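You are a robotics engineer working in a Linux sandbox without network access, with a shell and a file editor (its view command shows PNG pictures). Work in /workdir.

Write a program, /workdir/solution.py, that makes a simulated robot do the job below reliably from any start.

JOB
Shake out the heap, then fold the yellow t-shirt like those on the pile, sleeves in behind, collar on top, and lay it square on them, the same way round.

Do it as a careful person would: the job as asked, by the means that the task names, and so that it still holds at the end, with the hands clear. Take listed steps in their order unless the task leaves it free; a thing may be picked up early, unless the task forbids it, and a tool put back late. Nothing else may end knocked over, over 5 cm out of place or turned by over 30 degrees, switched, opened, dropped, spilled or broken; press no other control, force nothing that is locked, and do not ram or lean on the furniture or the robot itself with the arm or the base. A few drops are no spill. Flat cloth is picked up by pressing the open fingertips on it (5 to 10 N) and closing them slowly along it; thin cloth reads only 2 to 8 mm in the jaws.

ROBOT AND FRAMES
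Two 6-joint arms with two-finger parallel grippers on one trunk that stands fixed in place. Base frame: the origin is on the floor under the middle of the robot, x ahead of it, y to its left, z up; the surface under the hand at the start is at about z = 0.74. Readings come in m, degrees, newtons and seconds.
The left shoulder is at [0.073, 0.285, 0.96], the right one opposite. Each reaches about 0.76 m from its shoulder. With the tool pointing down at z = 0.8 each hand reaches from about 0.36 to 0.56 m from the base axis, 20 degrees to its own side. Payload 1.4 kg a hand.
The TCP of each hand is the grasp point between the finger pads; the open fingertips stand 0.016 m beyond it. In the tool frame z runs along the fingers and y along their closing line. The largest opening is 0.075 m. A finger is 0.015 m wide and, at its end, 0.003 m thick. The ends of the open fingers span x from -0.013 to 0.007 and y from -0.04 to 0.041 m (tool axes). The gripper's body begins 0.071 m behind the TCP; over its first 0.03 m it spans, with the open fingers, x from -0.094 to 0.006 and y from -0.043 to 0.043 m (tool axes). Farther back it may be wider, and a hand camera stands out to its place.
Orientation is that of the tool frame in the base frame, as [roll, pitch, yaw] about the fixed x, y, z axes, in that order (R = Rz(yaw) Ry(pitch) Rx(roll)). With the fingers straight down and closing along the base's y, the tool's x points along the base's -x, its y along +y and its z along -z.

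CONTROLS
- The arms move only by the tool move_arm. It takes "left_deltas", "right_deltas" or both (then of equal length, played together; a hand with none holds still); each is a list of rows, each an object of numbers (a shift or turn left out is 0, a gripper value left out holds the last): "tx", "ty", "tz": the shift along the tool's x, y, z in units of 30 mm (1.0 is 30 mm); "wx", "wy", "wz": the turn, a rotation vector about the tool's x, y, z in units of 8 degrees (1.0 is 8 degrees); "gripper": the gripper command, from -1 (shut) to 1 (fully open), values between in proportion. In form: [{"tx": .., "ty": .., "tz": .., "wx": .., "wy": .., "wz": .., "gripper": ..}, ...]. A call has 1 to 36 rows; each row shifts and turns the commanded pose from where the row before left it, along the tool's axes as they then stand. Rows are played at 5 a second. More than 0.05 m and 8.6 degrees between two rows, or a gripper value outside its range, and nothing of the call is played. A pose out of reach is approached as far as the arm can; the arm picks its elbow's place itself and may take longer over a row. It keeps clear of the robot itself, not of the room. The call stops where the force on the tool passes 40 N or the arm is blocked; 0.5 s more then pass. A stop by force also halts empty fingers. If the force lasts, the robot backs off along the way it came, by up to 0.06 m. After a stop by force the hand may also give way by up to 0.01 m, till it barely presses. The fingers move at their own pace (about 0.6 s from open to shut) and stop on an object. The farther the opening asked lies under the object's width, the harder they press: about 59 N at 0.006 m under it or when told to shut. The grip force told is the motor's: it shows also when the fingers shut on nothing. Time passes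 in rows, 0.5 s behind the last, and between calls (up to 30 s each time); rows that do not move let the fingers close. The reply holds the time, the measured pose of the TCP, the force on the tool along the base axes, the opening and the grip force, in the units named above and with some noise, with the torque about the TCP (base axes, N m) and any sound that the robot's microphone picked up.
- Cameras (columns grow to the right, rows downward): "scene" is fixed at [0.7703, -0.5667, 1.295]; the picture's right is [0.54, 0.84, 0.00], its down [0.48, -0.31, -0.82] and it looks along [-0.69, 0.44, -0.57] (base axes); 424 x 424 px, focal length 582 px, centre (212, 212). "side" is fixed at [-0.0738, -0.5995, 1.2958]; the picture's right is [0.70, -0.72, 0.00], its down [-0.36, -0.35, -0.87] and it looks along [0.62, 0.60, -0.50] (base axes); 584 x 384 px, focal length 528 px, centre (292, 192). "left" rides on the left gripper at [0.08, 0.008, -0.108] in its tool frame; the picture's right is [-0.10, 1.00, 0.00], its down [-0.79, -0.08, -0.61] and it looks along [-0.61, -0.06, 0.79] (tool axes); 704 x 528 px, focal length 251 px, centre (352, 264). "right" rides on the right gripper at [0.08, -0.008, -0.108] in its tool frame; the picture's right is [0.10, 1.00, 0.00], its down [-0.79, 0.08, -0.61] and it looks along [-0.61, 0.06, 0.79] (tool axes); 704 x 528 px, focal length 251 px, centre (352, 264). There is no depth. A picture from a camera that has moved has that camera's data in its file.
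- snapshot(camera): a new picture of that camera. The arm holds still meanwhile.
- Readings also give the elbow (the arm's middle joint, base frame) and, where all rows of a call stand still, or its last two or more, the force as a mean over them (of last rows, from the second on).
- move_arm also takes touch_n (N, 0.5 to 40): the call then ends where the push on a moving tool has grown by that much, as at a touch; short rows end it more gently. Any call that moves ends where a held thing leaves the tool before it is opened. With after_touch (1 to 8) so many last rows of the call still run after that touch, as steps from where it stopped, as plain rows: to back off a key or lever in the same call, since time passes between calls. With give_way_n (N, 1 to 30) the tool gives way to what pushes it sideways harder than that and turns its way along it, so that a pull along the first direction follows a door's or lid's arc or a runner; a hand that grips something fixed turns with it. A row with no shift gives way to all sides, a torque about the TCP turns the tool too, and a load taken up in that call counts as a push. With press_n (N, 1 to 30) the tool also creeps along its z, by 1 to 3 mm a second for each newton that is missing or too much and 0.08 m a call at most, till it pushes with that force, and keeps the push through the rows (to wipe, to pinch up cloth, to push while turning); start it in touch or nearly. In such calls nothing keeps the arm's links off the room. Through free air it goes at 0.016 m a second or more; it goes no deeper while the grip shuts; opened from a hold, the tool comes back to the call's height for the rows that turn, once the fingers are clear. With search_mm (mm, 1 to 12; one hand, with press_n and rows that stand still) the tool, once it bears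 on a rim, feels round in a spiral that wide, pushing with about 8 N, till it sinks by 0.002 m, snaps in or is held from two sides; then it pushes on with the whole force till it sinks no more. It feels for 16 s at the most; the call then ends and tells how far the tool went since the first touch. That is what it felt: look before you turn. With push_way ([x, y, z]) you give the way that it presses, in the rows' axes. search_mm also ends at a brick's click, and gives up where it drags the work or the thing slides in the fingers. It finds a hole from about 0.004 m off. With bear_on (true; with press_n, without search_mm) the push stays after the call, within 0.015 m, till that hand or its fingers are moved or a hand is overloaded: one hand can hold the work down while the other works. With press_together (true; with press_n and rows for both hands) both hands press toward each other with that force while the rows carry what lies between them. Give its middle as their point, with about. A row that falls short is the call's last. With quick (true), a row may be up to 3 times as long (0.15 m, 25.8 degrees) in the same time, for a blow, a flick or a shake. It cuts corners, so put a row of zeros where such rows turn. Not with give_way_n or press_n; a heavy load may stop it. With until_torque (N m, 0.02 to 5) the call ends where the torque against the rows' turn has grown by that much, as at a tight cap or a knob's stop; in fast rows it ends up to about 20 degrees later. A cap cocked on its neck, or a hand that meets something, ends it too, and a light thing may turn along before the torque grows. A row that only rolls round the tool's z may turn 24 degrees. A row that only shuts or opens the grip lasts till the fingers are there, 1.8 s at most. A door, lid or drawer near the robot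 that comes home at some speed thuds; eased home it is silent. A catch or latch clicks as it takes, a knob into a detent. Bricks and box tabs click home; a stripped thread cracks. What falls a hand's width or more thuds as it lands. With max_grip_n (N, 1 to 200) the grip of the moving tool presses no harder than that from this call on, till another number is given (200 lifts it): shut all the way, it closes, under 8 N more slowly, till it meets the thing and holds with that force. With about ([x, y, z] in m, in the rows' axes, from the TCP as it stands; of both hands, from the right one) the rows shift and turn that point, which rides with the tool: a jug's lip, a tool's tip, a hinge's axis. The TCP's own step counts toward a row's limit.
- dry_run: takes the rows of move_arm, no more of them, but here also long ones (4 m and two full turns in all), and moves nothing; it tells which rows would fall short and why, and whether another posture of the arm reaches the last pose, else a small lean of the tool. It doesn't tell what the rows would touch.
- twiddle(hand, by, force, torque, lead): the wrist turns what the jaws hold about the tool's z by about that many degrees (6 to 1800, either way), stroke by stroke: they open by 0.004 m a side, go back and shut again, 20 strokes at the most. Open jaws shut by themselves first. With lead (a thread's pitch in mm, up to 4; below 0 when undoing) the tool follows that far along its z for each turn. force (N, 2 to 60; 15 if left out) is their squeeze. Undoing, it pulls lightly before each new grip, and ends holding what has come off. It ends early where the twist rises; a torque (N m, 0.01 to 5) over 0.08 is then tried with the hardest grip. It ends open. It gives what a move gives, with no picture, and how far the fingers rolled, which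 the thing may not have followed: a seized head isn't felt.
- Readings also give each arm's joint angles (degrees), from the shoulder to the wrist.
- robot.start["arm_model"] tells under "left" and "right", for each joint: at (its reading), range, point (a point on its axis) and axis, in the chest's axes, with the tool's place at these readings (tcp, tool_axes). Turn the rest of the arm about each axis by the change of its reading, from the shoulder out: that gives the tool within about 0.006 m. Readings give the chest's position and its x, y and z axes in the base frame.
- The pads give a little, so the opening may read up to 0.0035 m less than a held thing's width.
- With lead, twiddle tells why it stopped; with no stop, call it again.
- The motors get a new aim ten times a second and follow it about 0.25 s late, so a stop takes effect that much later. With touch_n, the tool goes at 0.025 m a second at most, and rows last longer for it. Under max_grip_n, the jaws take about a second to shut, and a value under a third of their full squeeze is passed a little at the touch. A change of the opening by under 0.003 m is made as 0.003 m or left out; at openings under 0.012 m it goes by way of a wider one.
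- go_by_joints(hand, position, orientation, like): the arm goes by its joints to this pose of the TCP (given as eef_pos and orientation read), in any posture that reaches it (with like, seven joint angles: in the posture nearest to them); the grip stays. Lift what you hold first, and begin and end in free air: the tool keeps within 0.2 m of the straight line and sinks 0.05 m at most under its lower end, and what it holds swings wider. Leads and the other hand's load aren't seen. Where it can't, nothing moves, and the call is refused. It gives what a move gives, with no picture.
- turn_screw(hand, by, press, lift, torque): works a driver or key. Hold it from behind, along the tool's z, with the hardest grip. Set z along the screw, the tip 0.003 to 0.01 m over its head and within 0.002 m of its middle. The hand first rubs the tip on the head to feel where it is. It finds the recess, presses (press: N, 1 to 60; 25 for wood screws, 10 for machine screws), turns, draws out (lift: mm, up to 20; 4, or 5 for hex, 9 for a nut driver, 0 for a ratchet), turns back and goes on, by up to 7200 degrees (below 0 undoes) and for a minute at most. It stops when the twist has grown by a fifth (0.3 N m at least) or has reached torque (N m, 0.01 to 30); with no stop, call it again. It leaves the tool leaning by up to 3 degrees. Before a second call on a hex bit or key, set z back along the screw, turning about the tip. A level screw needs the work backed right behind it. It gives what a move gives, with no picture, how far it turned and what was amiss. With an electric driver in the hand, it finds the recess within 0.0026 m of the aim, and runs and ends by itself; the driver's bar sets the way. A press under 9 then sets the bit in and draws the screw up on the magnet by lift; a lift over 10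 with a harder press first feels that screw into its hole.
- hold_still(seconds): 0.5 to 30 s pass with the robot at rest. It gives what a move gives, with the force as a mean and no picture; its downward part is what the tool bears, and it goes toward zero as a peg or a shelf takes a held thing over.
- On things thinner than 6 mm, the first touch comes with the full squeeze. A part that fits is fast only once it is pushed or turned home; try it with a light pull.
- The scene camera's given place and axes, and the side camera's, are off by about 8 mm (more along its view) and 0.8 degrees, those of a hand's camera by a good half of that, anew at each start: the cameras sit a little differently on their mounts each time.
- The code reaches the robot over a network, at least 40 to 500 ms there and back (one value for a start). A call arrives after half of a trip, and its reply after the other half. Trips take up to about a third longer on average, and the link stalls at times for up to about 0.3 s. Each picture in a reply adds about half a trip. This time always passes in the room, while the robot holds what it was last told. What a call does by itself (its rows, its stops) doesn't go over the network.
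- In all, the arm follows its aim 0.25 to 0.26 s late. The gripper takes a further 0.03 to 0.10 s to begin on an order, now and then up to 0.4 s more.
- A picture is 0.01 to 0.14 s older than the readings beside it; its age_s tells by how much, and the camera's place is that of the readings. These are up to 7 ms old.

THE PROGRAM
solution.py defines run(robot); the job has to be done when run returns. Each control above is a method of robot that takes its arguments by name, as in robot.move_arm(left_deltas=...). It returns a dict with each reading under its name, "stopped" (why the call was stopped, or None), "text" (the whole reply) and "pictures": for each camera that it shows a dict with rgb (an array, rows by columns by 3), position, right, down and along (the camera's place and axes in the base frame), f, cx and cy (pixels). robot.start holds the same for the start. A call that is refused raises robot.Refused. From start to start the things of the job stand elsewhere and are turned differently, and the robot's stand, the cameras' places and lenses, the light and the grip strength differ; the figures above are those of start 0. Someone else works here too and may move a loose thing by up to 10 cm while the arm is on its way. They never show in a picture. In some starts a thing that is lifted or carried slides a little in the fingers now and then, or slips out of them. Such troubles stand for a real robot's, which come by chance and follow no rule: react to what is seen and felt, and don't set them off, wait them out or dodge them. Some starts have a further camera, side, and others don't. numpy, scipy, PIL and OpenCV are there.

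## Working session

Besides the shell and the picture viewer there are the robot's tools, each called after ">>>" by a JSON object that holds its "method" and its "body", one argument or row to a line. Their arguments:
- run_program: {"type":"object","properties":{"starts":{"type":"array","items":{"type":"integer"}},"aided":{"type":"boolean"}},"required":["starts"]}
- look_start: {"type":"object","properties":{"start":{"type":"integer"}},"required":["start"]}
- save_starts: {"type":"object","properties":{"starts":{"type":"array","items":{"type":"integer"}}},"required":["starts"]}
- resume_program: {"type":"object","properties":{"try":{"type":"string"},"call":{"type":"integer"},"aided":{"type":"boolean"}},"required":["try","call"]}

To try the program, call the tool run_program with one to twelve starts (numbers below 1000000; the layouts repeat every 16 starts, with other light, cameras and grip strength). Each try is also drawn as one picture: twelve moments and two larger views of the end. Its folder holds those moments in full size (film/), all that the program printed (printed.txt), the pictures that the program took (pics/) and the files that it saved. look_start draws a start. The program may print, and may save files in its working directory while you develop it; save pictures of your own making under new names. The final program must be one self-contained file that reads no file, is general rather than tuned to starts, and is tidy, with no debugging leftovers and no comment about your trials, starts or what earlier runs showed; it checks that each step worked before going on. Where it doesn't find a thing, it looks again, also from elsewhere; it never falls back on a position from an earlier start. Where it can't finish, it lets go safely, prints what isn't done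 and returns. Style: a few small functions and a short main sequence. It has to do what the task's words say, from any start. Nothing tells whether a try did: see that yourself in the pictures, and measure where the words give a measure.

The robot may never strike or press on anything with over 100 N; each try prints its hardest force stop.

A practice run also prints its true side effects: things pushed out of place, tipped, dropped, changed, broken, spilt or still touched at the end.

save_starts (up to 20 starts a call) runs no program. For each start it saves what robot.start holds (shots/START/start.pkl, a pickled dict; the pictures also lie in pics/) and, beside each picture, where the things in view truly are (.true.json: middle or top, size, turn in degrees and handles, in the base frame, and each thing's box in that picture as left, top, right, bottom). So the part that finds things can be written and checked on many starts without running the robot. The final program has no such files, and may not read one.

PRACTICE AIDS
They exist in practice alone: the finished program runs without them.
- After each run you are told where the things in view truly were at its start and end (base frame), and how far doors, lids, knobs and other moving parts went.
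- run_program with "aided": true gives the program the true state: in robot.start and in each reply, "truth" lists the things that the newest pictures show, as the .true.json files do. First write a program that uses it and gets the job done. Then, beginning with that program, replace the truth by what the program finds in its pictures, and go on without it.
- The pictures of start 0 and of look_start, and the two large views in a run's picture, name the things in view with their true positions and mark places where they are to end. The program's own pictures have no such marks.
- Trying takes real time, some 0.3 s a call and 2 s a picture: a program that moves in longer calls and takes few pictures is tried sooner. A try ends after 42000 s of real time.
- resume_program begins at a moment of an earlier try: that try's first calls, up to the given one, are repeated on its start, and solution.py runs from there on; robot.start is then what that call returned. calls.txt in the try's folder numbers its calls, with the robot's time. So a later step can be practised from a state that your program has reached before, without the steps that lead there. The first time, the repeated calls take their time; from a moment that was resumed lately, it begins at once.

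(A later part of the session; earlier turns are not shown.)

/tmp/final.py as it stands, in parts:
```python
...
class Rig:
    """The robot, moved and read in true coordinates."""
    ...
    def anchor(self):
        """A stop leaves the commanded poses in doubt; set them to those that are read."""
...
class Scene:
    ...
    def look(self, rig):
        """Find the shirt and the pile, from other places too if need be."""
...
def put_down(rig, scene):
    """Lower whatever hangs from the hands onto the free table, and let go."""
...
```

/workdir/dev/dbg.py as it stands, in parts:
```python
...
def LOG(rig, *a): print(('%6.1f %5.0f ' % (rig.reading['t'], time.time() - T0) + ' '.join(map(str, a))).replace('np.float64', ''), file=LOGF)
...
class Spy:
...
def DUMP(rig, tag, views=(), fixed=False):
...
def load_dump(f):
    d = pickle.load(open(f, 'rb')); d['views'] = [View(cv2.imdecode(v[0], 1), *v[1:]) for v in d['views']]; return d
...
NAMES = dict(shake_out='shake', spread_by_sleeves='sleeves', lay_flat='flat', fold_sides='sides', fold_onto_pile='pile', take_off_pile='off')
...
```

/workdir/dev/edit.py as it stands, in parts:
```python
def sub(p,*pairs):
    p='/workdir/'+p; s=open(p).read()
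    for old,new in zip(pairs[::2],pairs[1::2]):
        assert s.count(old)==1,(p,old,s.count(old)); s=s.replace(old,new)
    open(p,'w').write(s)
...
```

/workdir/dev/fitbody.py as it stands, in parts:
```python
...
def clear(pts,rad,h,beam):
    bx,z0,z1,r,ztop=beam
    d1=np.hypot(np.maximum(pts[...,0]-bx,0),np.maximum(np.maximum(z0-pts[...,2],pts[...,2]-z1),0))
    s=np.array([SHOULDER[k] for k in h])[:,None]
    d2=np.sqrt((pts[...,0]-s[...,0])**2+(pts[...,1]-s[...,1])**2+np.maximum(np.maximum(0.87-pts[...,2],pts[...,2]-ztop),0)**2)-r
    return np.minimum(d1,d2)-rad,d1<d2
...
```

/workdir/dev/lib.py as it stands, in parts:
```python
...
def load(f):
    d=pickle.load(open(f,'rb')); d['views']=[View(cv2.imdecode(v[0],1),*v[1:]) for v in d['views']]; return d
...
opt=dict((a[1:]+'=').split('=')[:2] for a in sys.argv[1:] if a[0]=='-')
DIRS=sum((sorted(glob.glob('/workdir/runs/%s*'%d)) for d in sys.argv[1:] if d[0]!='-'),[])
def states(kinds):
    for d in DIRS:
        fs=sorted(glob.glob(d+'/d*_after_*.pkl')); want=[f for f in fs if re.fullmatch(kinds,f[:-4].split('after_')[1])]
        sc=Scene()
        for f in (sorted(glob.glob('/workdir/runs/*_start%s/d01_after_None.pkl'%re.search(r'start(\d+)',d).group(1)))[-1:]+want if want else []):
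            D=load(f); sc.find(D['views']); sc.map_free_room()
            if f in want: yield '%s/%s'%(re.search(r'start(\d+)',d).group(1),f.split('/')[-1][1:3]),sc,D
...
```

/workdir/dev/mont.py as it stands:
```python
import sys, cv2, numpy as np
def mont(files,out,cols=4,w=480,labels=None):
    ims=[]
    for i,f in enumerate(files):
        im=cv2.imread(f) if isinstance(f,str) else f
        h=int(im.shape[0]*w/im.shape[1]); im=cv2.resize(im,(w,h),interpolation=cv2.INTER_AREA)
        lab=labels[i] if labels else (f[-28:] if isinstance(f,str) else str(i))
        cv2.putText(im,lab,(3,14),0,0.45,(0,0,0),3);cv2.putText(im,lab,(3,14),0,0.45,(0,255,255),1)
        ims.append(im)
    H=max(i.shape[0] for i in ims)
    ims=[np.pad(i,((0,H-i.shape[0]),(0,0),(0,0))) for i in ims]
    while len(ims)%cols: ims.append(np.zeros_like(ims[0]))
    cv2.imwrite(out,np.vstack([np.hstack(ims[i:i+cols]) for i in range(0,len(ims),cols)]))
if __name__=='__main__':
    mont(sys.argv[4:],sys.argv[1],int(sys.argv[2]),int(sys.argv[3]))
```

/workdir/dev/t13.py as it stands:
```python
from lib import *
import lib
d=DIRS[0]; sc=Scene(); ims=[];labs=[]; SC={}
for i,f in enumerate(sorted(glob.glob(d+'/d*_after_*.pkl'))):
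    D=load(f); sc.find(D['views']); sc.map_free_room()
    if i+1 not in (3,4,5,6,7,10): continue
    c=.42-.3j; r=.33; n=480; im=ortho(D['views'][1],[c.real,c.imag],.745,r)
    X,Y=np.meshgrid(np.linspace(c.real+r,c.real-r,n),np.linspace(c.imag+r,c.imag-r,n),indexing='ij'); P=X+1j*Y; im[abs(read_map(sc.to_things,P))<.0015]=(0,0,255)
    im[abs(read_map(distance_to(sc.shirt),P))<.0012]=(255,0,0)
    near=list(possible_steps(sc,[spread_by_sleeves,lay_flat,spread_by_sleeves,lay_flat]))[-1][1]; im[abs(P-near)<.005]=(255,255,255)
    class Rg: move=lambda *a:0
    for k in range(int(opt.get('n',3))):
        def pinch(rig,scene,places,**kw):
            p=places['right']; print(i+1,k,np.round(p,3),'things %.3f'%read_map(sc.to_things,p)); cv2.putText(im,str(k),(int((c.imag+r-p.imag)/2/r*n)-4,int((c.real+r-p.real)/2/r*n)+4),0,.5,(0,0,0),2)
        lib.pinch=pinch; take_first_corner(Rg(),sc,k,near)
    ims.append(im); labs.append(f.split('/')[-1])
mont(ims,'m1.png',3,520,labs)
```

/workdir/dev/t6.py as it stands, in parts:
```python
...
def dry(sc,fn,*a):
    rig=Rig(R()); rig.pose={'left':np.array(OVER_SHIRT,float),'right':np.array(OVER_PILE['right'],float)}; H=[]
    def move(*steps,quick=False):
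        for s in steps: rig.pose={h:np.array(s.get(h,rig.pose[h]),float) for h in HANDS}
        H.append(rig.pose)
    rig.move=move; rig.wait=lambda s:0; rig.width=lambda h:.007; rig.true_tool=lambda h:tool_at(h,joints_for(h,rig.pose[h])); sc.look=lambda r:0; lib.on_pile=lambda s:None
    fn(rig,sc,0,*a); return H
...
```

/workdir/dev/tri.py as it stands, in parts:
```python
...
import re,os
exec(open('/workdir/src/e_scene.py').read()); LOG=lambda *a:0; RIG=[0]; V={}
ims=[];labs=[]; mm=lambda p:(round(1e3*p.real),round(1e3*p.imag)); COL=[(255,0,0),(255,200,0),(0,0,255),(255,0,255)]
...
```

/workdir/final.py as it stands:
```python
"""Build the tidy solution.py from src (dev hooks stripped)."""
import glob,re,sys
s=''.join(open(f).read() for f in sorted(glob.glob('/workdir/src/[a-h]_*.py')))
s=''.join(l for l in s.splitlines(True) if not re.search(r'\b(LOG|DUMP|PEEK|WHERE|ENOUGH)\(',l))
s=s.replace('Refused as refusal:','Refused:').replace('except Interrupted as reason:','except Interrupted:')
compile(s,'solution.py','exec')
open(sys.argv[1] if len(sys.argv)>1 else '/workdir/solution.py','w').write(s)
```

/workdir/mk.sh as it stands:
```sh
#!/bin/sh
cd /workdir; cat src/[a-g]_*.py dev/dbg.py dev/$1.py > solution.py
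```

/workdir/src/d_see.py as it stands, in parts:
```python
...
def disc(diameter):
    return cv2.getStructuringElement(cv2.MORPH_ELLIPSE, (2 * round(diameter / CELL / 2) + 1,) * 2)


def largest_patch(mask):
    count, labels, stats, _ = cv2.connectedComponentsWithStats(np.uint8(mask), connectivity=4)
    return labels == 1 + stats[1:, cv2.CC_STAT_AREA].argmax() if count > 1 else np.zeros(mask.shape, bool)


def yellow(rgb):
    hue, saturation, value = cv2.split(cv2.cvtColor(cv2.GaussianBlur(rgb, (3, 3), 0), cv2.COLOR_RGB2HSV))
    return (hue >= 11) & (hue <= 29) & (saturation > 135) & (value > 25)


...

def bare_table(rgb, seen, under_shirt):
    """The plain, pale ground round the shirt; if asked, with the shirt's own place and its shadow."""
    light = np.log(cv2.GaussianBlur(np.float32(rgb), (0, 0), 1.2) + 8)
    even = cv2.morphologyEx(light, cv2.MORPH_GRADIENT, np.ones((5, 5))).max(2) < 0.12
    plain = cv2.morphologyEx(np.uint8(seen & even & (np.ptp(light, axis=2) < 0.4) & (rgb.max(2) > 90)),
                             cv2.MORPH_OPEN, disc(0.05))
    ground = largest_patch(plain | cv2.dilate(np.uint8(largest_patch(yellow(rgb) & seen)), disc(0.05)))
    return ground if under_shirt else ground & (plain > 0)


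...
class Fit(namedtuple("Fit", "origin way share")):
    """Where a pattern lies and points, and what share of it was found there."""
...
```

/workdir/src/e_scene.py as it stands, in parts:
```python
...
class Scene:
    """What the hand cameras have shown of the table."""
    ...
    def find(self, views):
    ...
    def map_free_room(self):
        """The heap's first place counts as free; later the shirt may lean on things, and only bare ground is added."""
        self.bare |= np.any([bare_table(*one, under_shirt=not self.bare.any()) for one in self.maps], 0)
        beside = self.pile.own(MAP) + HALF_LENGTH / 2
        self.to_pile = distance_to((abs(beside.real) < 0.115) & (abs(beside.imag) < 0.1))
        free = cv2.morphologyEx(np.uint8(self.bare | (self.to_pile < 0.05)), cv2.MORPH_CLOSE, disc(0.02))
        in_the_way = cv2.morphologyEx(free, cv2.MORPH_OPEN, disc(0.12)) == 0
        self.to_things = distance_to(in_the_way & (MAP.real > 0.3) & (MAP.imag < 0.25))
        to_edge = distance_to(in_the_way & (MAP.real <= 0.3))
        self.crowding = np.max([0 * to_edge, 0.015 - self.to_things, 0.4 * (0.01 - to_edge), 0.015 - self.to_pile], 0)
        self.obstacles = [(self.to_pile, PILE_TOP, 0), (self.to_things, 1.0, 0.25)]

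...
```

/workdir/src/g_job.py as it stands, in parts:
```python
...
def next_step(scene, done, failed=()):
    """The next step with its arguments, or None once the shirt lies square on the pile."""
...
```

```bash
cd /workdir/dev; cat > t14.py <<'E'
"""old (leaky) against new free map: chosen step, its pinch postures and its lay place"""
from t6 import *
import lib,copy
INV=dict(shake=shake_out,sleeves=spread_by_sleeves,flat=lay_flat,sides=fold_sides,pile=fold_onto_pile,off=take_off_pile)
_bt,_m,_op,_nl=lib.bare_table,lib.match,lib.on_pile,lib.neckline; C={}
def m(e,p,h=(-180,180)):
    k=(e.shape,complex(e[0].sum()),id(p),h)
    if k not in C: C[k]=_m(e,p,h)
    return C[k]
lib.match=m
class Stop(Exception): pass
def stop(*a): raise Stop
lib.hang_and_trail=stop
_p=lib.postures; PP=[]
def po(rig,sc,pl,h,w,before=None):
    r=_p(rig,sc,pl,h,w,before); PP.append(r); return r
lib.postures=po
for d in DIRS[int(opt.get('a',0))::int(opt.get('s',1))]:
    new=Scene(); ob=new.bare.copy(); done=[]; n=0
    for f in sorted(glob.glob(d+'/d*_after_*.pkl')):
        D=load(f); nm=f[:-4].split('after_')[1]
        if len(D['views'])!=3 or not new.find(D['views']): continue
        if nm in INV: done.append(INV[nm])
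        lib.bare_table=_bt; new.map_free_room()
        old=copy.copy(new); old.bare=ob; lib.bare_table=lambda r,s,under_shirt:_bt(r,s,True); old.map_free_room()
        out=[]
        for sc in (copy.copy(old),copy.copy(new)):
            lib.on_pile=_op; st=next_step(sc,done); PP.clear(); e=''; P=[]; bp=sc.best_place; sc.best_place=lambda *a:(P.append(bp(*a)),P[-1])[1]
            if st is None or st[0] is take_off_pile: break
            try: dry(sc,*st)
            except Stop: pass
            except Interrupted as x: e=str(x)
            out.append((st[0].__name__,e,np.array([v for v in PP[0].values()]) if PP else None,P[0] if P else Fit(0,1,0),np.array([v for v in PP[-6].values()]) if len(PP)>6 else 0*np.zeros((1,6))))
        if not out: continue
        a,b=out; n+=1; lab='%s/%s %s'%(d[-2:],f.split('/')[-1][1:3],a[0])
        if a[:2]!=b[:2] or a[2] is None: print(lab,'DIFFERENT',a[:2],b[:2],flush=True); continue
        dp,da,dl,dw,de=1e3*abs(a[2]-b[2])[:,:3].max(),abs(a[2]-b[2])[:,3:].max(),1e3*abs(a[3].origin-b[3].origin),abs(np.angle(a[3].way/b[3].way,deg=1)),abs(a[4]-b[4])[:,3:].max()
        if max(dp,da,dl,dw,de)>3: print(lab,'pinch %d mm %d deg  place %s %d -> %s %d  end %d deg'%(dp,da,np.round(a[3].origin,2),np.round(np.angle(a[3].way,deg=1)),np.round(b[3].origin,2),np.round(np.angle(b[3].way,deg=1)),de),flush=True)
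    print('#',d[-2:],n,flush=True)
E
(timeout 560 python3 t14.py 048 058 -a=0 -s=2 > /tmp/a.txt 2>&1 &) ; timeout 560 python3 t14.py 048 058 -a=1 -s=2 > /tmp/b.txt 2>&1; sleep 5; cat /tmp/a.txt /tmp/b.txt
```

```text
76/03 lay_flat pinch 0 mm 0 deg  place (0.21-0.25j) 0 -> (0.2-0.24j) 0  end 3 deg
76/08 shake_out pinch 0 mm 0 deg  place (0.31-0.29j) 20 -> (0.28-0.26j) 10  end 0 deg
76/09 spread_by_sleeves pinch 0 mm 0 deg  place (0.26-0.2j) 0 -> (0.26-0.2j) 0  end 16 deg
76/10 shake_out pinch 0 mm 0 deg  place (0.31-0.29j) 20 -> (0.28-0.27j) 10  end 0 deg
76/11 shake_out pinch 0 mm 0 deg  place (0.31-0.29j) 20 -> (0.28-0.27j) 10  end 0 deg
76/12 spread_by_sleeves pinch 0 mm 9 deg  place (0.27-0.21j) 5 -> (0.26-0.2j) 0  end 22 deg
76/13 lay_flat pinch 0 mm 0 deg  place (0.21-0.24j) 0 -> (0.2-0.23j) 0  end 3 deg
76/14 fold_sides pinch 0 mm 3 deg  place (0.22-0.23j) 0 -> (0.22-0.21j) 0  end 6 deg
# 76 13
78/11 spread_by_sleeves pinch 0 mm 8 deg  place (0.28-0.29j) 5 -> (0.31-0.27j) 5  end 33 deg
# 78 12
80/02 shake_out pinch 0 mm 0 deg  place (0.34-0.33j) 30 -> (0.35-0.33j) 30  end 0 deg
80/03 shake_out pinch 0 mm 0 deg  place (0.34-0.33j) 30 -> (0.35-0.33j) 30  end 0 deg
80/04 shake_out pinch 0 mm 0 deg  place (0.34-0.33j) 30 -> (0.35-0.33j) 30  end 0 deg
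80/06 lay_flat pinch 0 mm 0 deg  place (0.24-0.25j) 5 -> (0.25-0.25j) 5  end 1 deg
80/07 fold_sides pinch 0 mm 0 deg  place (0.24-0.2j) 0 -> (0.26-0.19j) 0  end 5 deg
# 80 8
82/04 spread_by_sleeves pinch 0 mm 5 deg  place (0.27-0.3j) 5 -> (0.27-0.3j) 5  end 10 deg
82/06 spread_by_sleeves pinch 0 mm 0 deg  place (0.29-0.31j) 5 -> (0.28-0.32j) 5  end 27 deg
# 82 8
84/03 spread_by_sleeves pinch 0 mm 5 deg  place (0.29-0.27j) 5 -> (0.29-0.27j) 5  end 23 deg
# 84 6
# 86 6
88/09 lay_flat pinch 0 mm 0 deg  place (0.21-0.25j) 0 -> (0.21-0.21j) 0  end 8 deg
88/10 fold_sides pinch 0 mm 9 deg  place (0.22-0.22j) 0 -> (0.22-0.18j) 0  end 8 deg
# 88 11
90/07 shake_out pinch 0 mm 0 deg  place (0.31-0.28j) 20 -> (0.3-0.27j) 15  end 0 deg
90/08 spread_by_sleeves pinch 0 mm 0 deg  place (0.27-0.2j) 5 -> (0.27-0.2j) 5  end 31 deg
90/09 shake_out pinch 0 mm 0 deg  place (0.31-0.28j) 20 -> (0.3-0.27j) 15  end 0 deg
90/10 shake_out pinch 0 mm 0 deg  place (0.31-0.28j) 20 -> (0.3-0.27j) 15  end 0 deg
90/11 shake_out pinch 0 mm 0 deg  place (0.31-0.28j) 20 -> (0.31-0.29j) 20  end 0 deg
90/12 shake_out pinch 0 mm 0 deg  place (0.31-0.28j) 20 -> (0.31-0.29j) 20  end 0 deg
90/13 spread_by_sleeves pinch 0 mm 0 deg  place (0.27-0.2j) 5 -> (0.27-0.2j) 5  end 19 deg
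# 90 16
92/03 lay_flat pinch 0 mm 0 deg  place (0.21-0.26j) 0 -> (0.2-0.26j) 0  end 5 deg
92/04 fold_sides pinch 0 mm 17 deg  place (0.22-0.25j) 0 -> (0.22-0.24j) 0  end 23 deg
# 92 5
# 94 5
96/06 fold_sides pinch 0 mm 0 deg  place (0.24-0.2j) 0 -> (0.25-0.2j) 0  end 2 deg
# 96 7
98/03 spread_by_sleeves pinch 0 mm 0 deg  place (0.27-0.3j) 5 -> (0.27-0.3j) 5  end 16 deg
# 98 6
77/03 lay_flat pinch 0 mm 0 deg  place (0.21-0.17j) 0 -> (0.2-0.13j) 0  end 9 deg
77/04 spread_by_sleeves pinch 0 mm 4 deg  place (0.28-0.12j) 5 -> (0.27-0.11j) 0  end 23 deg
77/05 lay_flat pinch 0 mm 0 deg  place (0.21-0.12j) 0 -> (0.2-0.12j) 0  end 3 deg
77/06 fold_sides pinch 0 mm 3 deg  place (0.22-0.2j) 0 -> (0.22-0.14j) 0  end 5 deg
# 77 7
79/12 lay_flat pinch 0 mm 0 deg  place (0.21-0.25j) 0 -> (0.2-0.27j) 0  end 13 deg
79/13 fold_sides pinch 0 mm 8 deg  place (0.22-0.25j) 0 -> (0.21-0.26j) 0  end 2 deg
79/17 shake_out pinch 0 mm 0 deg  place (0.3-0.27j) 15 -> (0.28-0.26j) 10  end 0 deg
79/18 spread_by_sleeves pinch 0 mm 0 deg  place (0.27-0.23j) 5 -> (0.26-0.22j) 0  end 67 deg
79/19 lay_flat pinch 0 mm 0 deg  place (0.21-0.26j) 0 -> (0.2-0.26j) 0  end 3 deg
79/20 shake_out pinch 10 mm 2 deg  place (0.3-0.27j) 15 -> (0.28-0.26j) 10  end 0 deg
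79/21 shake_out pinch 0 mm 0 deg  place (0.3-0.27j) 15 -> (0.28-0.26j) 10  end 0 deg
79/22 spread_by_sleeves pinch 0 mm 0 deg  place (0.27-0.2j) 5 -> (0.26-0.2j) 0  end 30 deg
79/23 lay_flat pinch 0 mm 0 deg  place (0.21-0.25j) 0 -> (0.2-0.26j) 0  end 3 deg
79/24 shake_out pinch 0 mm 0 deg  place (0.3-0.27j) 15 -> (0.28-0.26j) 10  end 0 deg
79/25 shake_out pinch 0 mm 0 deg  place (0.3-0.27j) 15 -> (0.28-0.26j) 10  end 0 deg
79/26 shake_out pinch 0 mm 0 deg  place (0.3-0.27j) 15 -> (0.28-0.26j) 10  end 0 deg
79/27 spread_by_sleeves pinch 0 mm 0 deg  place (0.27-0.2j) 5 -> (0.26-0.19j) 0  end 21 deg
79/28 lay_flat pinch 0 mm 0 deg  place (0.21-0.25j) 0 -> (0.2-0.26j) 0  end 3 deg
79/29 fold_sides pinch 0 mm 6 deg  place (0.22-0.24j) 0 -> (0.22-0.24j) 0  end 8 deg
79/30 shake_out pinch 0 mm 2 deg  place (0.31-0.29j) 20 -> (0.28-0.26j) 10  end 0 deg
79/31 spread_by_sleeves pinch 0 mm 0 deg  place (0.27-0.2j) 5 -> (0.26-0.19j) 0  end 20 deg
79/32 lay_flat pinch 0 mm 0 deg  place (0.21-0.25j) 0 -> (0.2-0.26j) 0  end 11 deg
79/33 fold_sides pinch 0 mm 2 deg  place (0.22-0.24j) 0 -> (0.22-0.23j) 5  end 8 deg
# 79 32
81/04 fold_sides pinch 0 mm 6 deg  place (0.22-0.14j) 0 -> (0.21-0.11j) 0  end 6 deg
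# 81 5
# 83 10
85/05 shake_out pinch 0 mm 0 deg  place (0.29-0.27j) 15 -> (0.28-0.27j) 10  end 0 deg
85/13 spread_by_sleeves pinch 0 mm 0 deg  place (0.26-0.21j) 0 -> (0.26-0.21j) 0  end 32 deg
85/15 fold_sides pinch 0 mm 0 deg  place (0.22-0.24j) 0 -> (0.22-0.22j) 0  end 1 deg
85/19 shake_out pinch 0 mm 0 deg  place (0.31-0.29j) 20 -> (0.29-0.27j) 15  end 0 deg
85/20 shake_out pinch 0 mm 0 deg  place (0.31-0.29j) 20 -> (0.29-0.27j) 15  end 0 deg
85/21 spread_by_sleeves pinch 0 mm 0 deg  place (0.26-0.21j) 0 -> (0.26-0.21j) 0  end 9 deg
85/23 spread_by_sleeves pinch 0 mm 3 deg  place (0.26-0.23j) 0 -> (0.26-0.22j) 0  end 20 deg
# 85 24
87/05 fold_sides pinch 0 mm 0 deg  place (0.22-0.25j) 0 -> (0.22-0.25j) 0  end 6 deg
# 87 6
89/04 lay_flat pinch 0 mm 0 deg  place (0.21-0.17j) 0 -> (0.2-0.14j) 0  end 7 deg
89/05 fold_sides pinch 0 mm 1 deg  place (0.22-0.19j) 0 -> (0.22-0.14j) 5  end 26 deg
# 89 6
# 91 5
93/03 lay_flat pinch 0 mm 0 deg  place (0.21-0.17j) 0 -> (0.2-0.16j) 0  end 5 deg
93/04 fold_sides pinch 0 mm 0 deg  place (0.22-0.21j) 0 -> (0.22-0.13j) 5  end 12 deg
93/08 shake_out pinch 0 mm 0 deg  place (0.28-0.2j) 10 -> (0.28-0.21j) 10  end 0 deg
93/09 spread_by_sleeves pinch 0 mm 0 deg  place (0.27-0.11j) 0 -> (0.27-0.11j) 0  end 6 deg
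93/10 lay_flat pinch 0 mm 0 deg  place (0.21-0.11j) 0 -> (0.21-0.12j) 0  end 16 deg
93/11 fold_sides pinch 0 mm 0 deg  place (0.22-0.2j) 0 -> (0.22-0.17j) 0  end 27 deg
# 93 10
95/03 lay_flat pinch 0 mm 0 deg  place (0.2-0.27j) 0 -> (0.2-0.26j) 0  end 11 deg
95/04 spread_by_sleeves pinch 0 mm 7 deg  place (0.26-0.2j) 0 -> (0.26-0.2j) 0  end 10 deg
95/05 lay_flat pinch 0 mm 0 deg  place (0.2-0.27j) 0 -> (0.2-0.26j) 0  end 11 deg
95/06 spread_by_sleeves pinch 0 mm 30 deg  place (0.26-0.21j) 0 -> (0.26-0.2j) 0  end 16 deg
95/07 shake_out pinch 0 mm 17 deg  place (0.29-0.28j) 15 -> (0.28-0.26j) 10  end 0 deg
95/08 shake_out pinch 0 mm 0 deg  place (0.29-0.28j) 15 -> (0.28-0.26j) 10  end 0 deg
95/09 spread_by_sleeves pinch 0 mm 29 deg  place (0.26-0.21j) 0 -> (0.26-0.2j) 0  end 23 deg
95/10 shake_out pinch 0 mm 18 deg  place (0.29-0.28j) 15 -> (0.28-0.26j) 10  end 0 deg
95/11 spread_by_sleeves pinch 0 mm 29 deg  place (0.26-0.21j) 0 -> (0.26-0.2j) 0  end 23 deg
95/12 shake_out pinch 0 mm 20 deg  place (0.29-0.28j) 15 -> (0.28-0.26j) 10  end 0 deg
95/13 spread_by_sleeves pinch 0 mm 29 deg  place (0.26-0.21j) 0 -> (0.26-0.2j) 0  end 38 deg
95/14 shake_out pinch 60 mm 17 deg  place (0.29-0.28j) 15 -> (0.28-0.26j) 10  end 0 deg
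# 95 14
97/05 lay_flat pinch 0 mm 0 deg  place (0.2-0.18j) 0 -> (0.2-0.14j) 0  end 9 deg
97/06 fold_sides pinch 0 mm 0 deg  place (0.22-0.19j) 0 -> (0.22-0.14j) 5  end 18 deg
97/07 lay_flat pinch 0 mm 0 deg  place (0.21-0.15j) 0 -> (0.2-0.14j) 0  end 6 deg
97/08 fold_sides pinch 0 mm 4 deg  place (0.22-0.15j) 0 -> (0.22-0.11j) 5  end 8 deg
# 97 9
# 99 5
```

```bash
cd /workdir; cat > /tmp/e.py <<'E'
exec(open('dev/edit.py').read())
sub('src/d_see.py','''def bare_table(rgb, seen, under_shirt):
    """The plain, pale ground round the shirt; if asked, with the shirt's own place and its shadow."""''','''def bare_table(rgb, seen, shirt):
    """The plain, pale ground round the shirt, with the shirt's own place."""''',
'''    ground = largest_patch(plain | cv2.dilate(np.uint8(largest_patch(yellow(rgb) & seen)), disc(0.05)))
    return ground if under_shirt else ground & (plain > 0)
''','''    return largest_patch(plain | cv2.dilate(np.uint8(shirt), disc(0.05)))
''')
sub('src/e_scene.py','''        """The heap's first place counts as free; later the shirt may lean on things, and only bare ground is added."""
        self.bare |= np.any([bare_table(*one, under_shirt=not self.bare.any()) for one in self.maps], 0)
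''','''        """All that the first heap hides counts as free; later the shirt may lie against things, and both cameras must agree."""
        self.bare |= np.any([bare_table(rgb, seen, self.shirt if self.bare.any() else largest_patch(yellow(rgb) & seen))
                             for rgb, seen in self.maps], 0)
''')
sub('dev/t14.py','lambda r,s,under_shirt:_bt(r,s,True)','lambda r,s,shirt:_bt(r,s,largest_patch(yellow(r)&s))')
E
python3 /tmp/e.py; cd dev; python3 t13.py 058_start95
(timeout 560 python3 t14.py 048 058 -a=0 -s=2 > /tmp/a.txt 2>&1 &) ; timeout 560 python3 t14.py 048 058 -a=1 -s=2 > /tmp/b.txt 2>&1; sleep 5; cat /tmp/a.txt /tmp/b.txt | grep -v "shake_out pinch 0 mm 0 deg" | grep -v '^#'
```

```text
3 0 (0.319-0.314j) things 0.238
3 1 (0.272-0.06j) things 0.330
3 2 (0.319-0.314j) things 0.238
4 0 (0.53-0.429j) things 0.055
4 1 (0.224-0.157j) things 0.380
4 2 (0.224-0.398j) things 0.253
5 0 (0.382-0.314j) things 0.207
5 1 (0.258-0.278j) things 0.303
5 2 (0.258-0.278j) things 0.303
6 0 (0.462-0.455j) things 0.050
6 1 (0.226-0.161j) things 0.378
6 2 (0.218-0.394j) things 0.261
7 0 (0.46-0.455j) things 0.051
7 1 (0.228-0.154j) things 0.376
7 2 (0.219-0.398j) things 0.259
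10 0 (0.46-0.455j) things 0.051
10 1 (0.23-0.149j) things 0.374
10 2 (0.222-0.396j) things 0.257
76/03 lay_flat pinch 0 mm 0 deg  place (0.21-0.25j) 0 -> (0.21-0.26j) 0  end 1 deg
76/09 spread_by_sleeves pinch 0 mm 0 deg  place (0.26-0.2j) 0 -> (0.27-0.21j) 5  end 12 deg
76/12 spread_by_sleeves pinch 0 mm 4 deg  place (0.27-0.21j) 5 -> (0.27-0.21j) 5  end 30 deg
76/14 fold_sides pinch 0 mm 0 deg  place (0.22-0.23j) 0 -> (0.22-0.24j) 0  end 2 deg
78/11 spread_by_sleeves pinch 0 mm 1 deg  place (0.28-0.29j) 5 -> (0.31-0.27j) 5  end 36 deg
82/04 spread_by_sleeves pinch 0 mm 0 deg  place (0.27-0.3j) 5 -> (0.27-0.3j) 5  end 14 deg
82/06 spread_by_sleeves pinch 0 mm 0 deg  place (0.29-0.31j) 5 -> (0.28-0.32j) 5  end 27 deg
84/03 spread_by_sleeves pinch 0 mm 5 deg  place (0.29-0.27j) 5 -> (0.29-0.27j) 5  end 23 deg
88/09 lay_flat pinch 0 mm 0 deg  place (0.21-0.25j) 0 -> (0.21-0.24j) 0  end 1 deg
88/10 fold_sides pinch 0 mm 0 deg  place (0.22-0.22j) 0 -> (0.22-0.24j) 0  end 2 deg
90/08 spread_by_sleeves pinch 0 mm 0 deg  place (0.27-0.2j) 5 -> (0.27-0.2j) 5  end 8 deg
90/13 spread_by_sleeves pinch 0 mm 0 deg  place (0.27-0.2j) 5 -> (0.27-0.2j) 5  end 13 deg
92/04 fold_sides pinch 0 mm 14 deg  place (0.22-0.25j) 0 -> (0.22-0.25j) 0  end 16 deg
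98/03 spread_by_sleeves pinch 0 mm 0 deg  place (0.27-0.3j) 5 -> (0.27-0.3j) 5  end 16 deg
77/03 lay_flat pinch 0 mm 0 deg  place (0.21-0.17j) 0 -> (0.21-0.14j) 0  end 7 deg
77/04 spread_by_sleeves pinch 0 mm 0 deg  place (0.28-0.12j) 5 -> (0.28-0.12j) 5  end 10 deg
79/12 lay_flat pinch 0 mm 0 deg  place (0.21-0.25j) 0 -> (0.2-0.26j) 0  end 11 deg
79/13 fold_sides pinch 0 mm 4 deg  place (0.22-0.25j) 0 -> (0.22-0.26j) 0  end 4 deg
79/18 spread_by_sleeves pinch 0 mm 0 deg  place (0.27-0.23j) 5 -> (0.27-0.22j) 5  end 35 deg
79/20 shake_out pinch 10 mm 2 deg  place (0.3-0.27j) 15 -> (0.29-0.27j) 15  end 0 deg
79/22 spread_by_sleeves pinch 0 mm 0 deg  place (0.27-0.2j) 5 -> (0.27-0.2j) 5  end 13 deg
79/27 spread_by_sleeves pinch 0 mm 0 deg  place (0.27-0.2j) 5 -> (0.26-0.19j) 0  end 21 deg
79/31 spread_by_sleeves pinch 0 mm 0 deg  place (0.27-0.2j) 5 -> (0.26-0.19j) 0  end 20 deg
85/13 spread_by_sleeves pinch 0 mm 0 deg  place (0.26-0.21j) 0 -> (0.26-0.21j) 0  end 29 deg
85/23 spread_by_sleeves pinch 0 mm 1 deg  place (0.26-0.23j) 0 -> (0.26-0.23j) 0  end 21 deg
87/05 fold_sides pinch 0 mm 0 deg  place (0.22-0.25j) 0 -> (0.22-0.25j) 0  end 6 deg
89/05 fold_sides pinch 0 mm 1 deg  place (0.22-0.19j) 0 -> (0.22-0.19j) 0  end 21 deg
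93/09 spread_by_sleeves pinch 0 mm 0 deg  place (0.27-0.11j) 0 -> (0.27-0.11j) 0  end 14 deg
93/10 lay_flat pinch 0 mm 0 deg  place (0.21-0.11j) 0 -> (0.21-0.12j) 0  end 16 deg
95/03 lay_flat pinch 0 mm 0 deg  place (0.2-0.27j) 0 -> (0.2-0.26j) 0  end 11 deg
95/04 spread_by_sleeves pinch 0 mm 7 deg  place (0.26-0.2j) 0 -> (0.26-0.2j) 0  end 11 deg
95/06 spread_by_sleeves pinch 0 mm 15 deg  place (0.26-0.21j) 0 -> (0.26-0.2j) 0  end 20 deg
95/07 shake_out pinch 0 mm 7 deg  place (0.29-0.28j) 15 -> (0.29-0.28j) 15  end 0 deg
95/09 spread_by_sleeves pinch 0 mm 18 deg  place (0.26-0.21j) 0 -> (0.26-0.2j) 0  end 22 deg
95/10 shake_out pinch 0 mm 7 deg  place (0.29-0.28j) 15 -> (0.29-0.28j) 15  end 0 deg
95/11 spread_by_sleeves pinch 0 mm 18 deg  place (0.26-0.21j) 0 -> (0.26-0.2j) 0  end 16 deg
95/12 shake_out pinch 0 mm 7 deg  place (0.29-0.28j) 15 -> (0.29-0.28j) 15  end 0 deg
95/13 spread_by_sleeves pinch 0 mm 14 deg  place (0.26-0.21j) 0 -> (0.26-0.2j) 0  end 31 deg
95/14 shake_out pinch 60 mm 4 deg  place (0.29-0.28j) 15 -> (0.29-0.28j) 15  end 0 deg
97/07 lay_flat pinch 0 mm 0 deg  place (0.21-0.15j) 0 -> (0.21-0.14j) 0  end 2 deg
97/08 fold_sides pinch 0 mm 0 deg  place (0.22-0.15j) 0 -> (0.22-0.15j) 0  end 6 deg
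```

View /workdir/dev/m1.png

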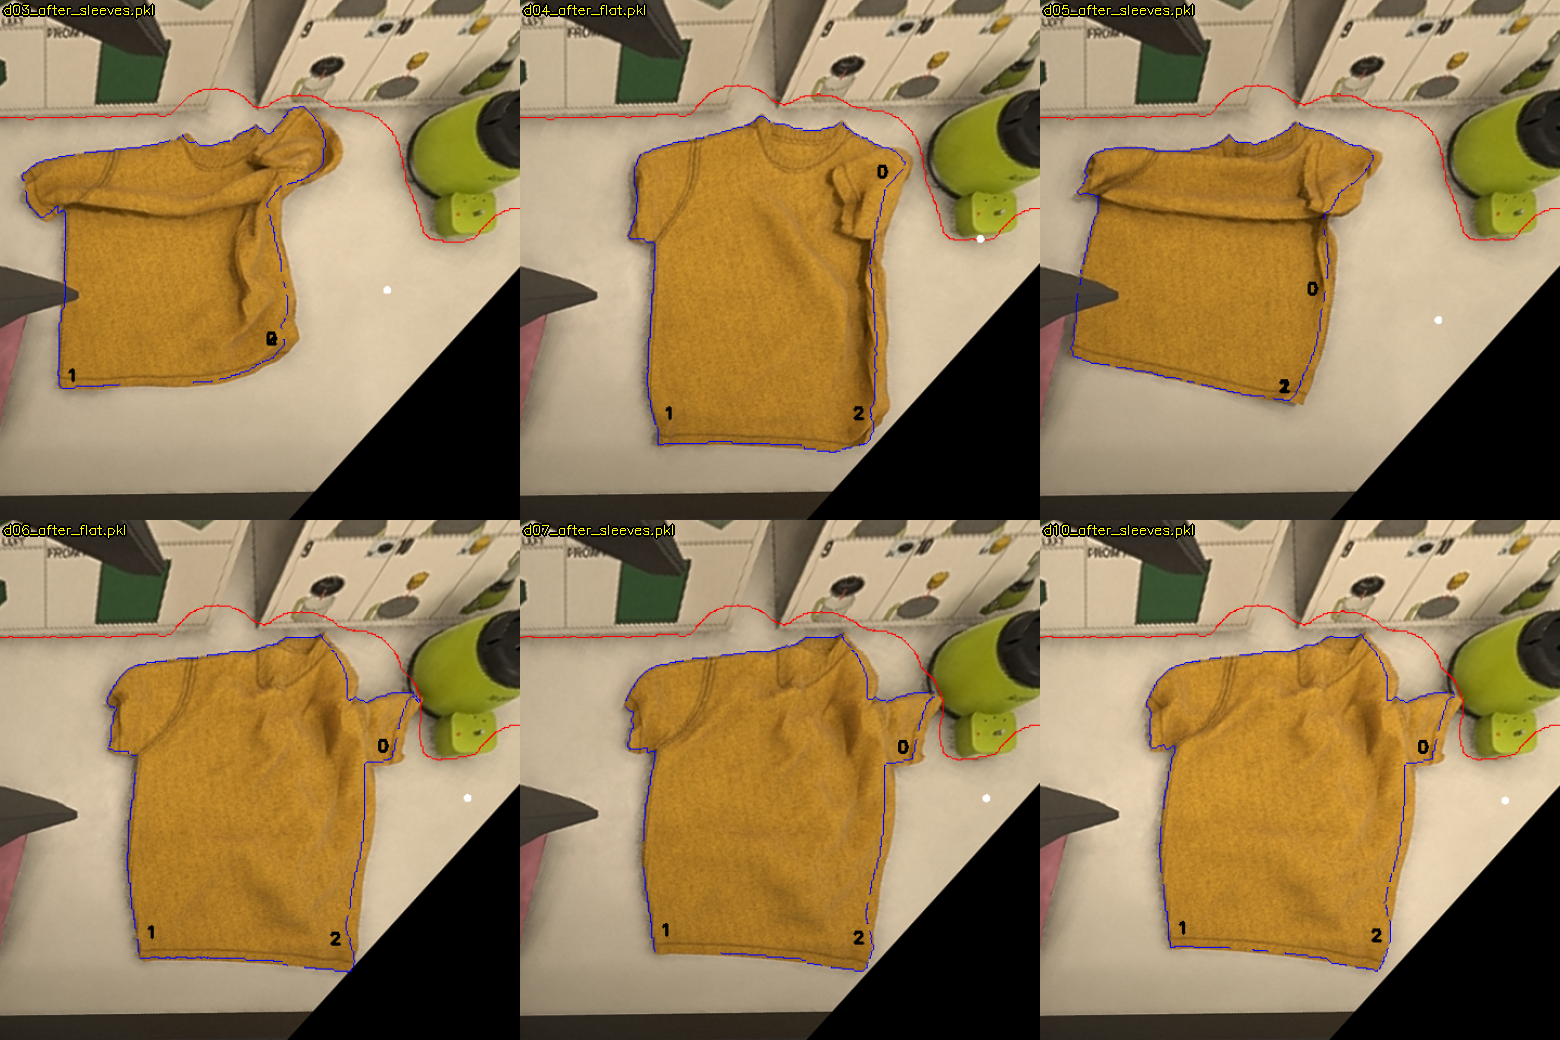

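```bash
cd /workdir; cat > dev/exp12.py <<'E'
def main(rig):
    k = re.search(r'start(\d+)', os.getcwd()).group(1); scene = Scene()
    for f in sorted(glob.glob('/workdir/runs/058_start%s/d0[1-5]*.pkl' % k)):
        D = load_dump(f); rig.errors, rig.mount = D['errors'], D['mount']; scene.find(D['views']); scene.map_free_room()
    rig.anchor()
    done, failed = [shake_out, spread_by_sleeves, lay_flat, spread_by_sleeves, lay_flat], []
    while len(failed) < 9:
        step = [None]
        try:
            if failed: put_down(rig, scene)
            scene.look(rig)
            DUMP(rig, 'after_%s' % (NAMES[failed[-1].__name__] + '!' if failed else NAMES[done[-1].__name__]), scene.views)
            step = next_step(scene, done, failed); LOG(rig, 'STEP', step)
            if len(done) > 5: break
            step[0](rig, scene, failed.count(step[0]) % 3, *step[1:])
            done, failed = done + [step[0]], []
        except Interrupted as reason:
            LOG(rig, 'INTERRUPTED', repr(reason)); failed.append(step[0])
def run(robot):
    rig = RIG[0] = Rig(Spy(robot))
    try: main(rig)
    except Exception as e:
        LOG(rig, traceback.format_exc()); print(repr(e)[:150])
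E
./mk.sh exp12
```

```text
(no output)
```

>>> {"method": "resume_program", "body": {
  "try": "058_start95",
  "call": 130
}}

```text
start 95: the program ran to its end; ended at 362 s after 28 calls; force stops 0; side effects: none; picture: runs/059_start95/film.png
truly, at the start (base frame, m): yellow t-shirt middle [0.312, -0.308, 0.774], its own corners (two of the hem, then the upper outer ends) [[0.268, -0.301, 0.741], [0.318, -0.281, 0.742], [0.428, -0.298, 0.741], [0.272, -0.366, 0.741]], the middle of its top edge [0.342, -0.308, 0.796], 18% lying open; folded pink t-shirt middle [0.328, 0.091, 0.771], turned -103.0 degrees; folded blue t-shirt middle [0.338, 0.09, 0.75], turned -106.0 degrees; mini blender base middle [0.539, -0.553, 0.782], turned -90.0 degrees
truly, at the end (base frame, m): yellow t-shirt middle [0.496, -0.195, 0.751], its own corners (two of the hem, then the upper outer ends) [[0.322, -0.052, 0.746], [0.339, -0.341, 0.742], [0.542, -0.427, 0.743], [0.56, 0.007, 0.745]], the middle of its top edge [0.528, -0.195, 0.742], 59% lying open; folded pink t-shirt middle [0.328, 0.091, 0.771], turned -103.0 degrees; folded blue t-shirt middle [0.338, 0.09, 0.75], turned -106.0 degrees; leaflet middle [0.724, -0.038, 0.873], turned -90.0 degrees
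```

```bash
cd /workdir; grep -v neckline runs/059_start95/log.txt | cut -c1-260; python3 final.py; diff solution.py dev/solution_057.py
```

```text
 308.3  1582 d01_after_flat call 8
 308.3  1582 area 0.120 whole 0.53 1 near 0.69 -3 far 0.44 -6 top 0.65 -18 other 0.59 11 stray 0.185
 308.3  1582 STEP (<function spread_by_sleeves at 0x7f584700ff60>, np.complex128(0.502-0.124j), np.complex128(0.482-0.464j), 1)
 314.4  1590 pressed {'left': ((18.0), 2.3, [0.502, -0.124, 0.74, 28.628, 0.0, 0.0]), 'right': ((9.0), 4.6, [0.482, -0.464, 0.74, 18.233, -0.003, -0.0])}
 315.3  1596 level {'left': ((-0.4), 4.0), 'right': ((0.1), 4.9)}
 328.8  1739 shut [('left', 0.0036), ('right', 0.0036)]
 334.9  1796 stretch 0.366 0.362 0.7
 335.7  1801 stretch 0.391 0.385 0.7
 336.6  1808 stretch 0.416 0.407 1.5
 337.4  1815 stretch 0.441 0.425 2.3
 338.2  1822 stretch 0.466 0.438 3.0
 362.3  1941 d02_after_sleeves call 28
 362.3  1942 area 0.084 whole 0.42 0 near 0.92 4 far 0.33 4 top 0.57 -21 other 0.57 35 stray 0.241
 362.3  1942 STEP (<function lay_flat at 0x7f58470140e0>, np.complex128(0.3060758877345183-0.06374061783068025j), np.complex128(0.3340379438672592-0.32287030891534013j), np.complex128(0.9962056132740847+0.0870308915340094j))
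363c363
< def bare_table(rgb, seen, shirt):
---
> def bare_table(rgb, seen):
369c369
<     return largest_patch(plain | cv2.dilate(np.uint8(shirt), disc(0.05)))
---
>     return largest_patch(plain | cv2.dilate(np.uint8(largest_patch(yellow(rgb) & seen)), disc(0.05)))
531,533c531
<         """All that the first heap hides counts as free; later the shirt may lie against things, and both cameras must agree."""
<         self.bare |= np.any([bare_table(rgb, seen, self.shirt if self.bare.any() else largest_patch(yellow(rgb) & seen))
<                              for rgb, seen in self.maps], 0)
---
>         self.bare |= np.any([bare_table(*one) for one in self.maps], 0)
918,919c916,917
<         return (read_map(narrow, points) - 20 * scene.awkward("right", points)
<                 - 2 * (2 - failed) * abs(points - (near or points)) + 3 * failed * (points / towards(120 * failed)).real)
---
>         return (read_map(narrow, points) - 4 * abs(points - (near or points)) - 20 * scene.awkward("right", points)
>                 + 3 * failed * (points / towards(120 * failed)).real)
```

View /workdir/runs/059_start95/film.png

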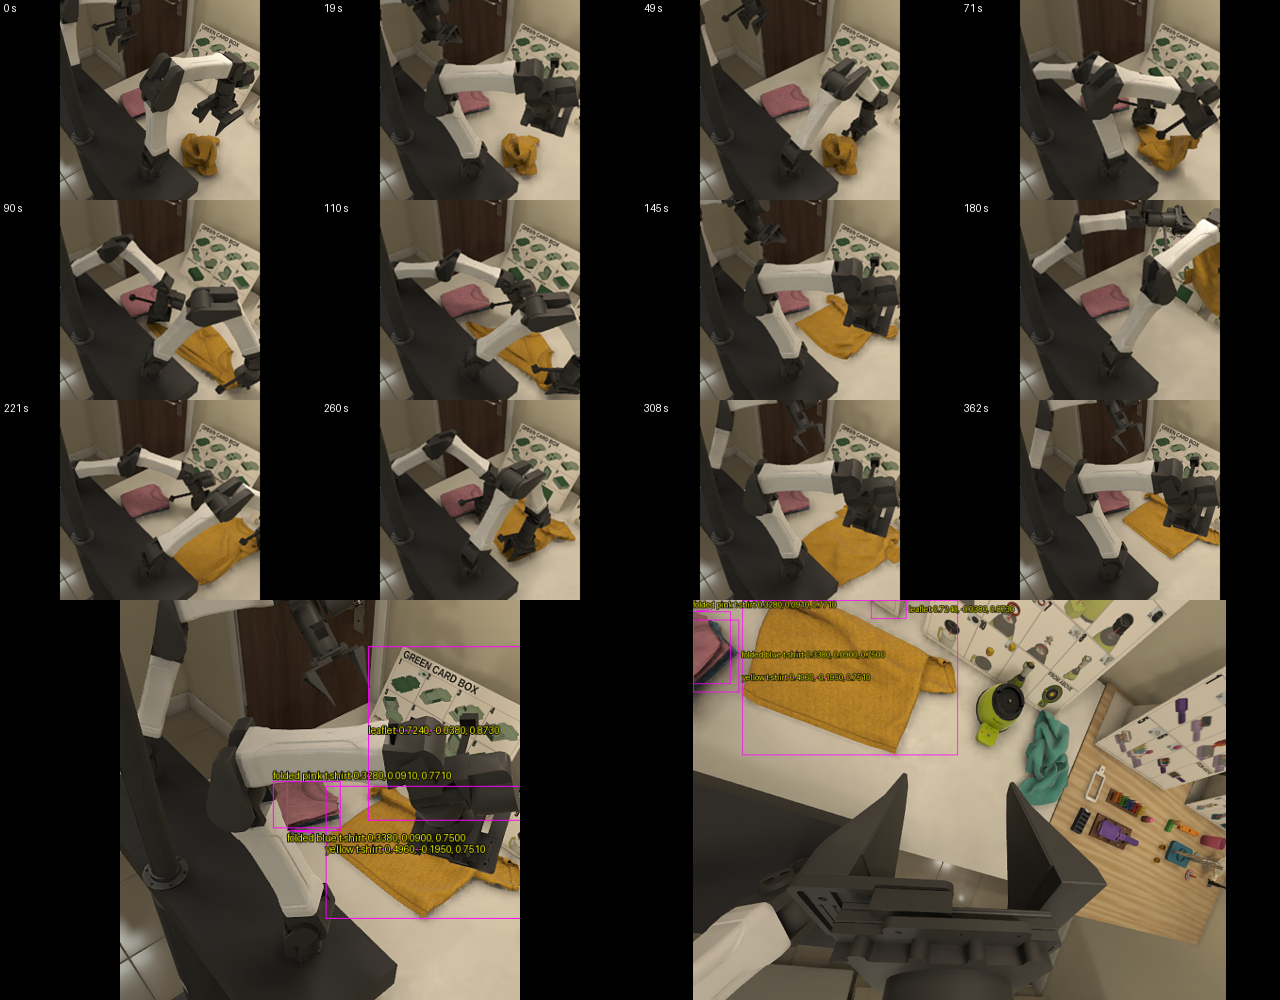

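```bash
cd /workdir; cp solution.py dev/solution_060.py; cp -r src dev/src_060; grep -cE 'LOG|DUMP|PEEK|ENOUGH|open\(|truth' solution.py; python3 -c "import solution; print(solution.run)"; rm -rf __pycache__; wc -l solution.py
```

```text
0
<function run at 0x7fc694ed5f80>
1179 solution.py
```

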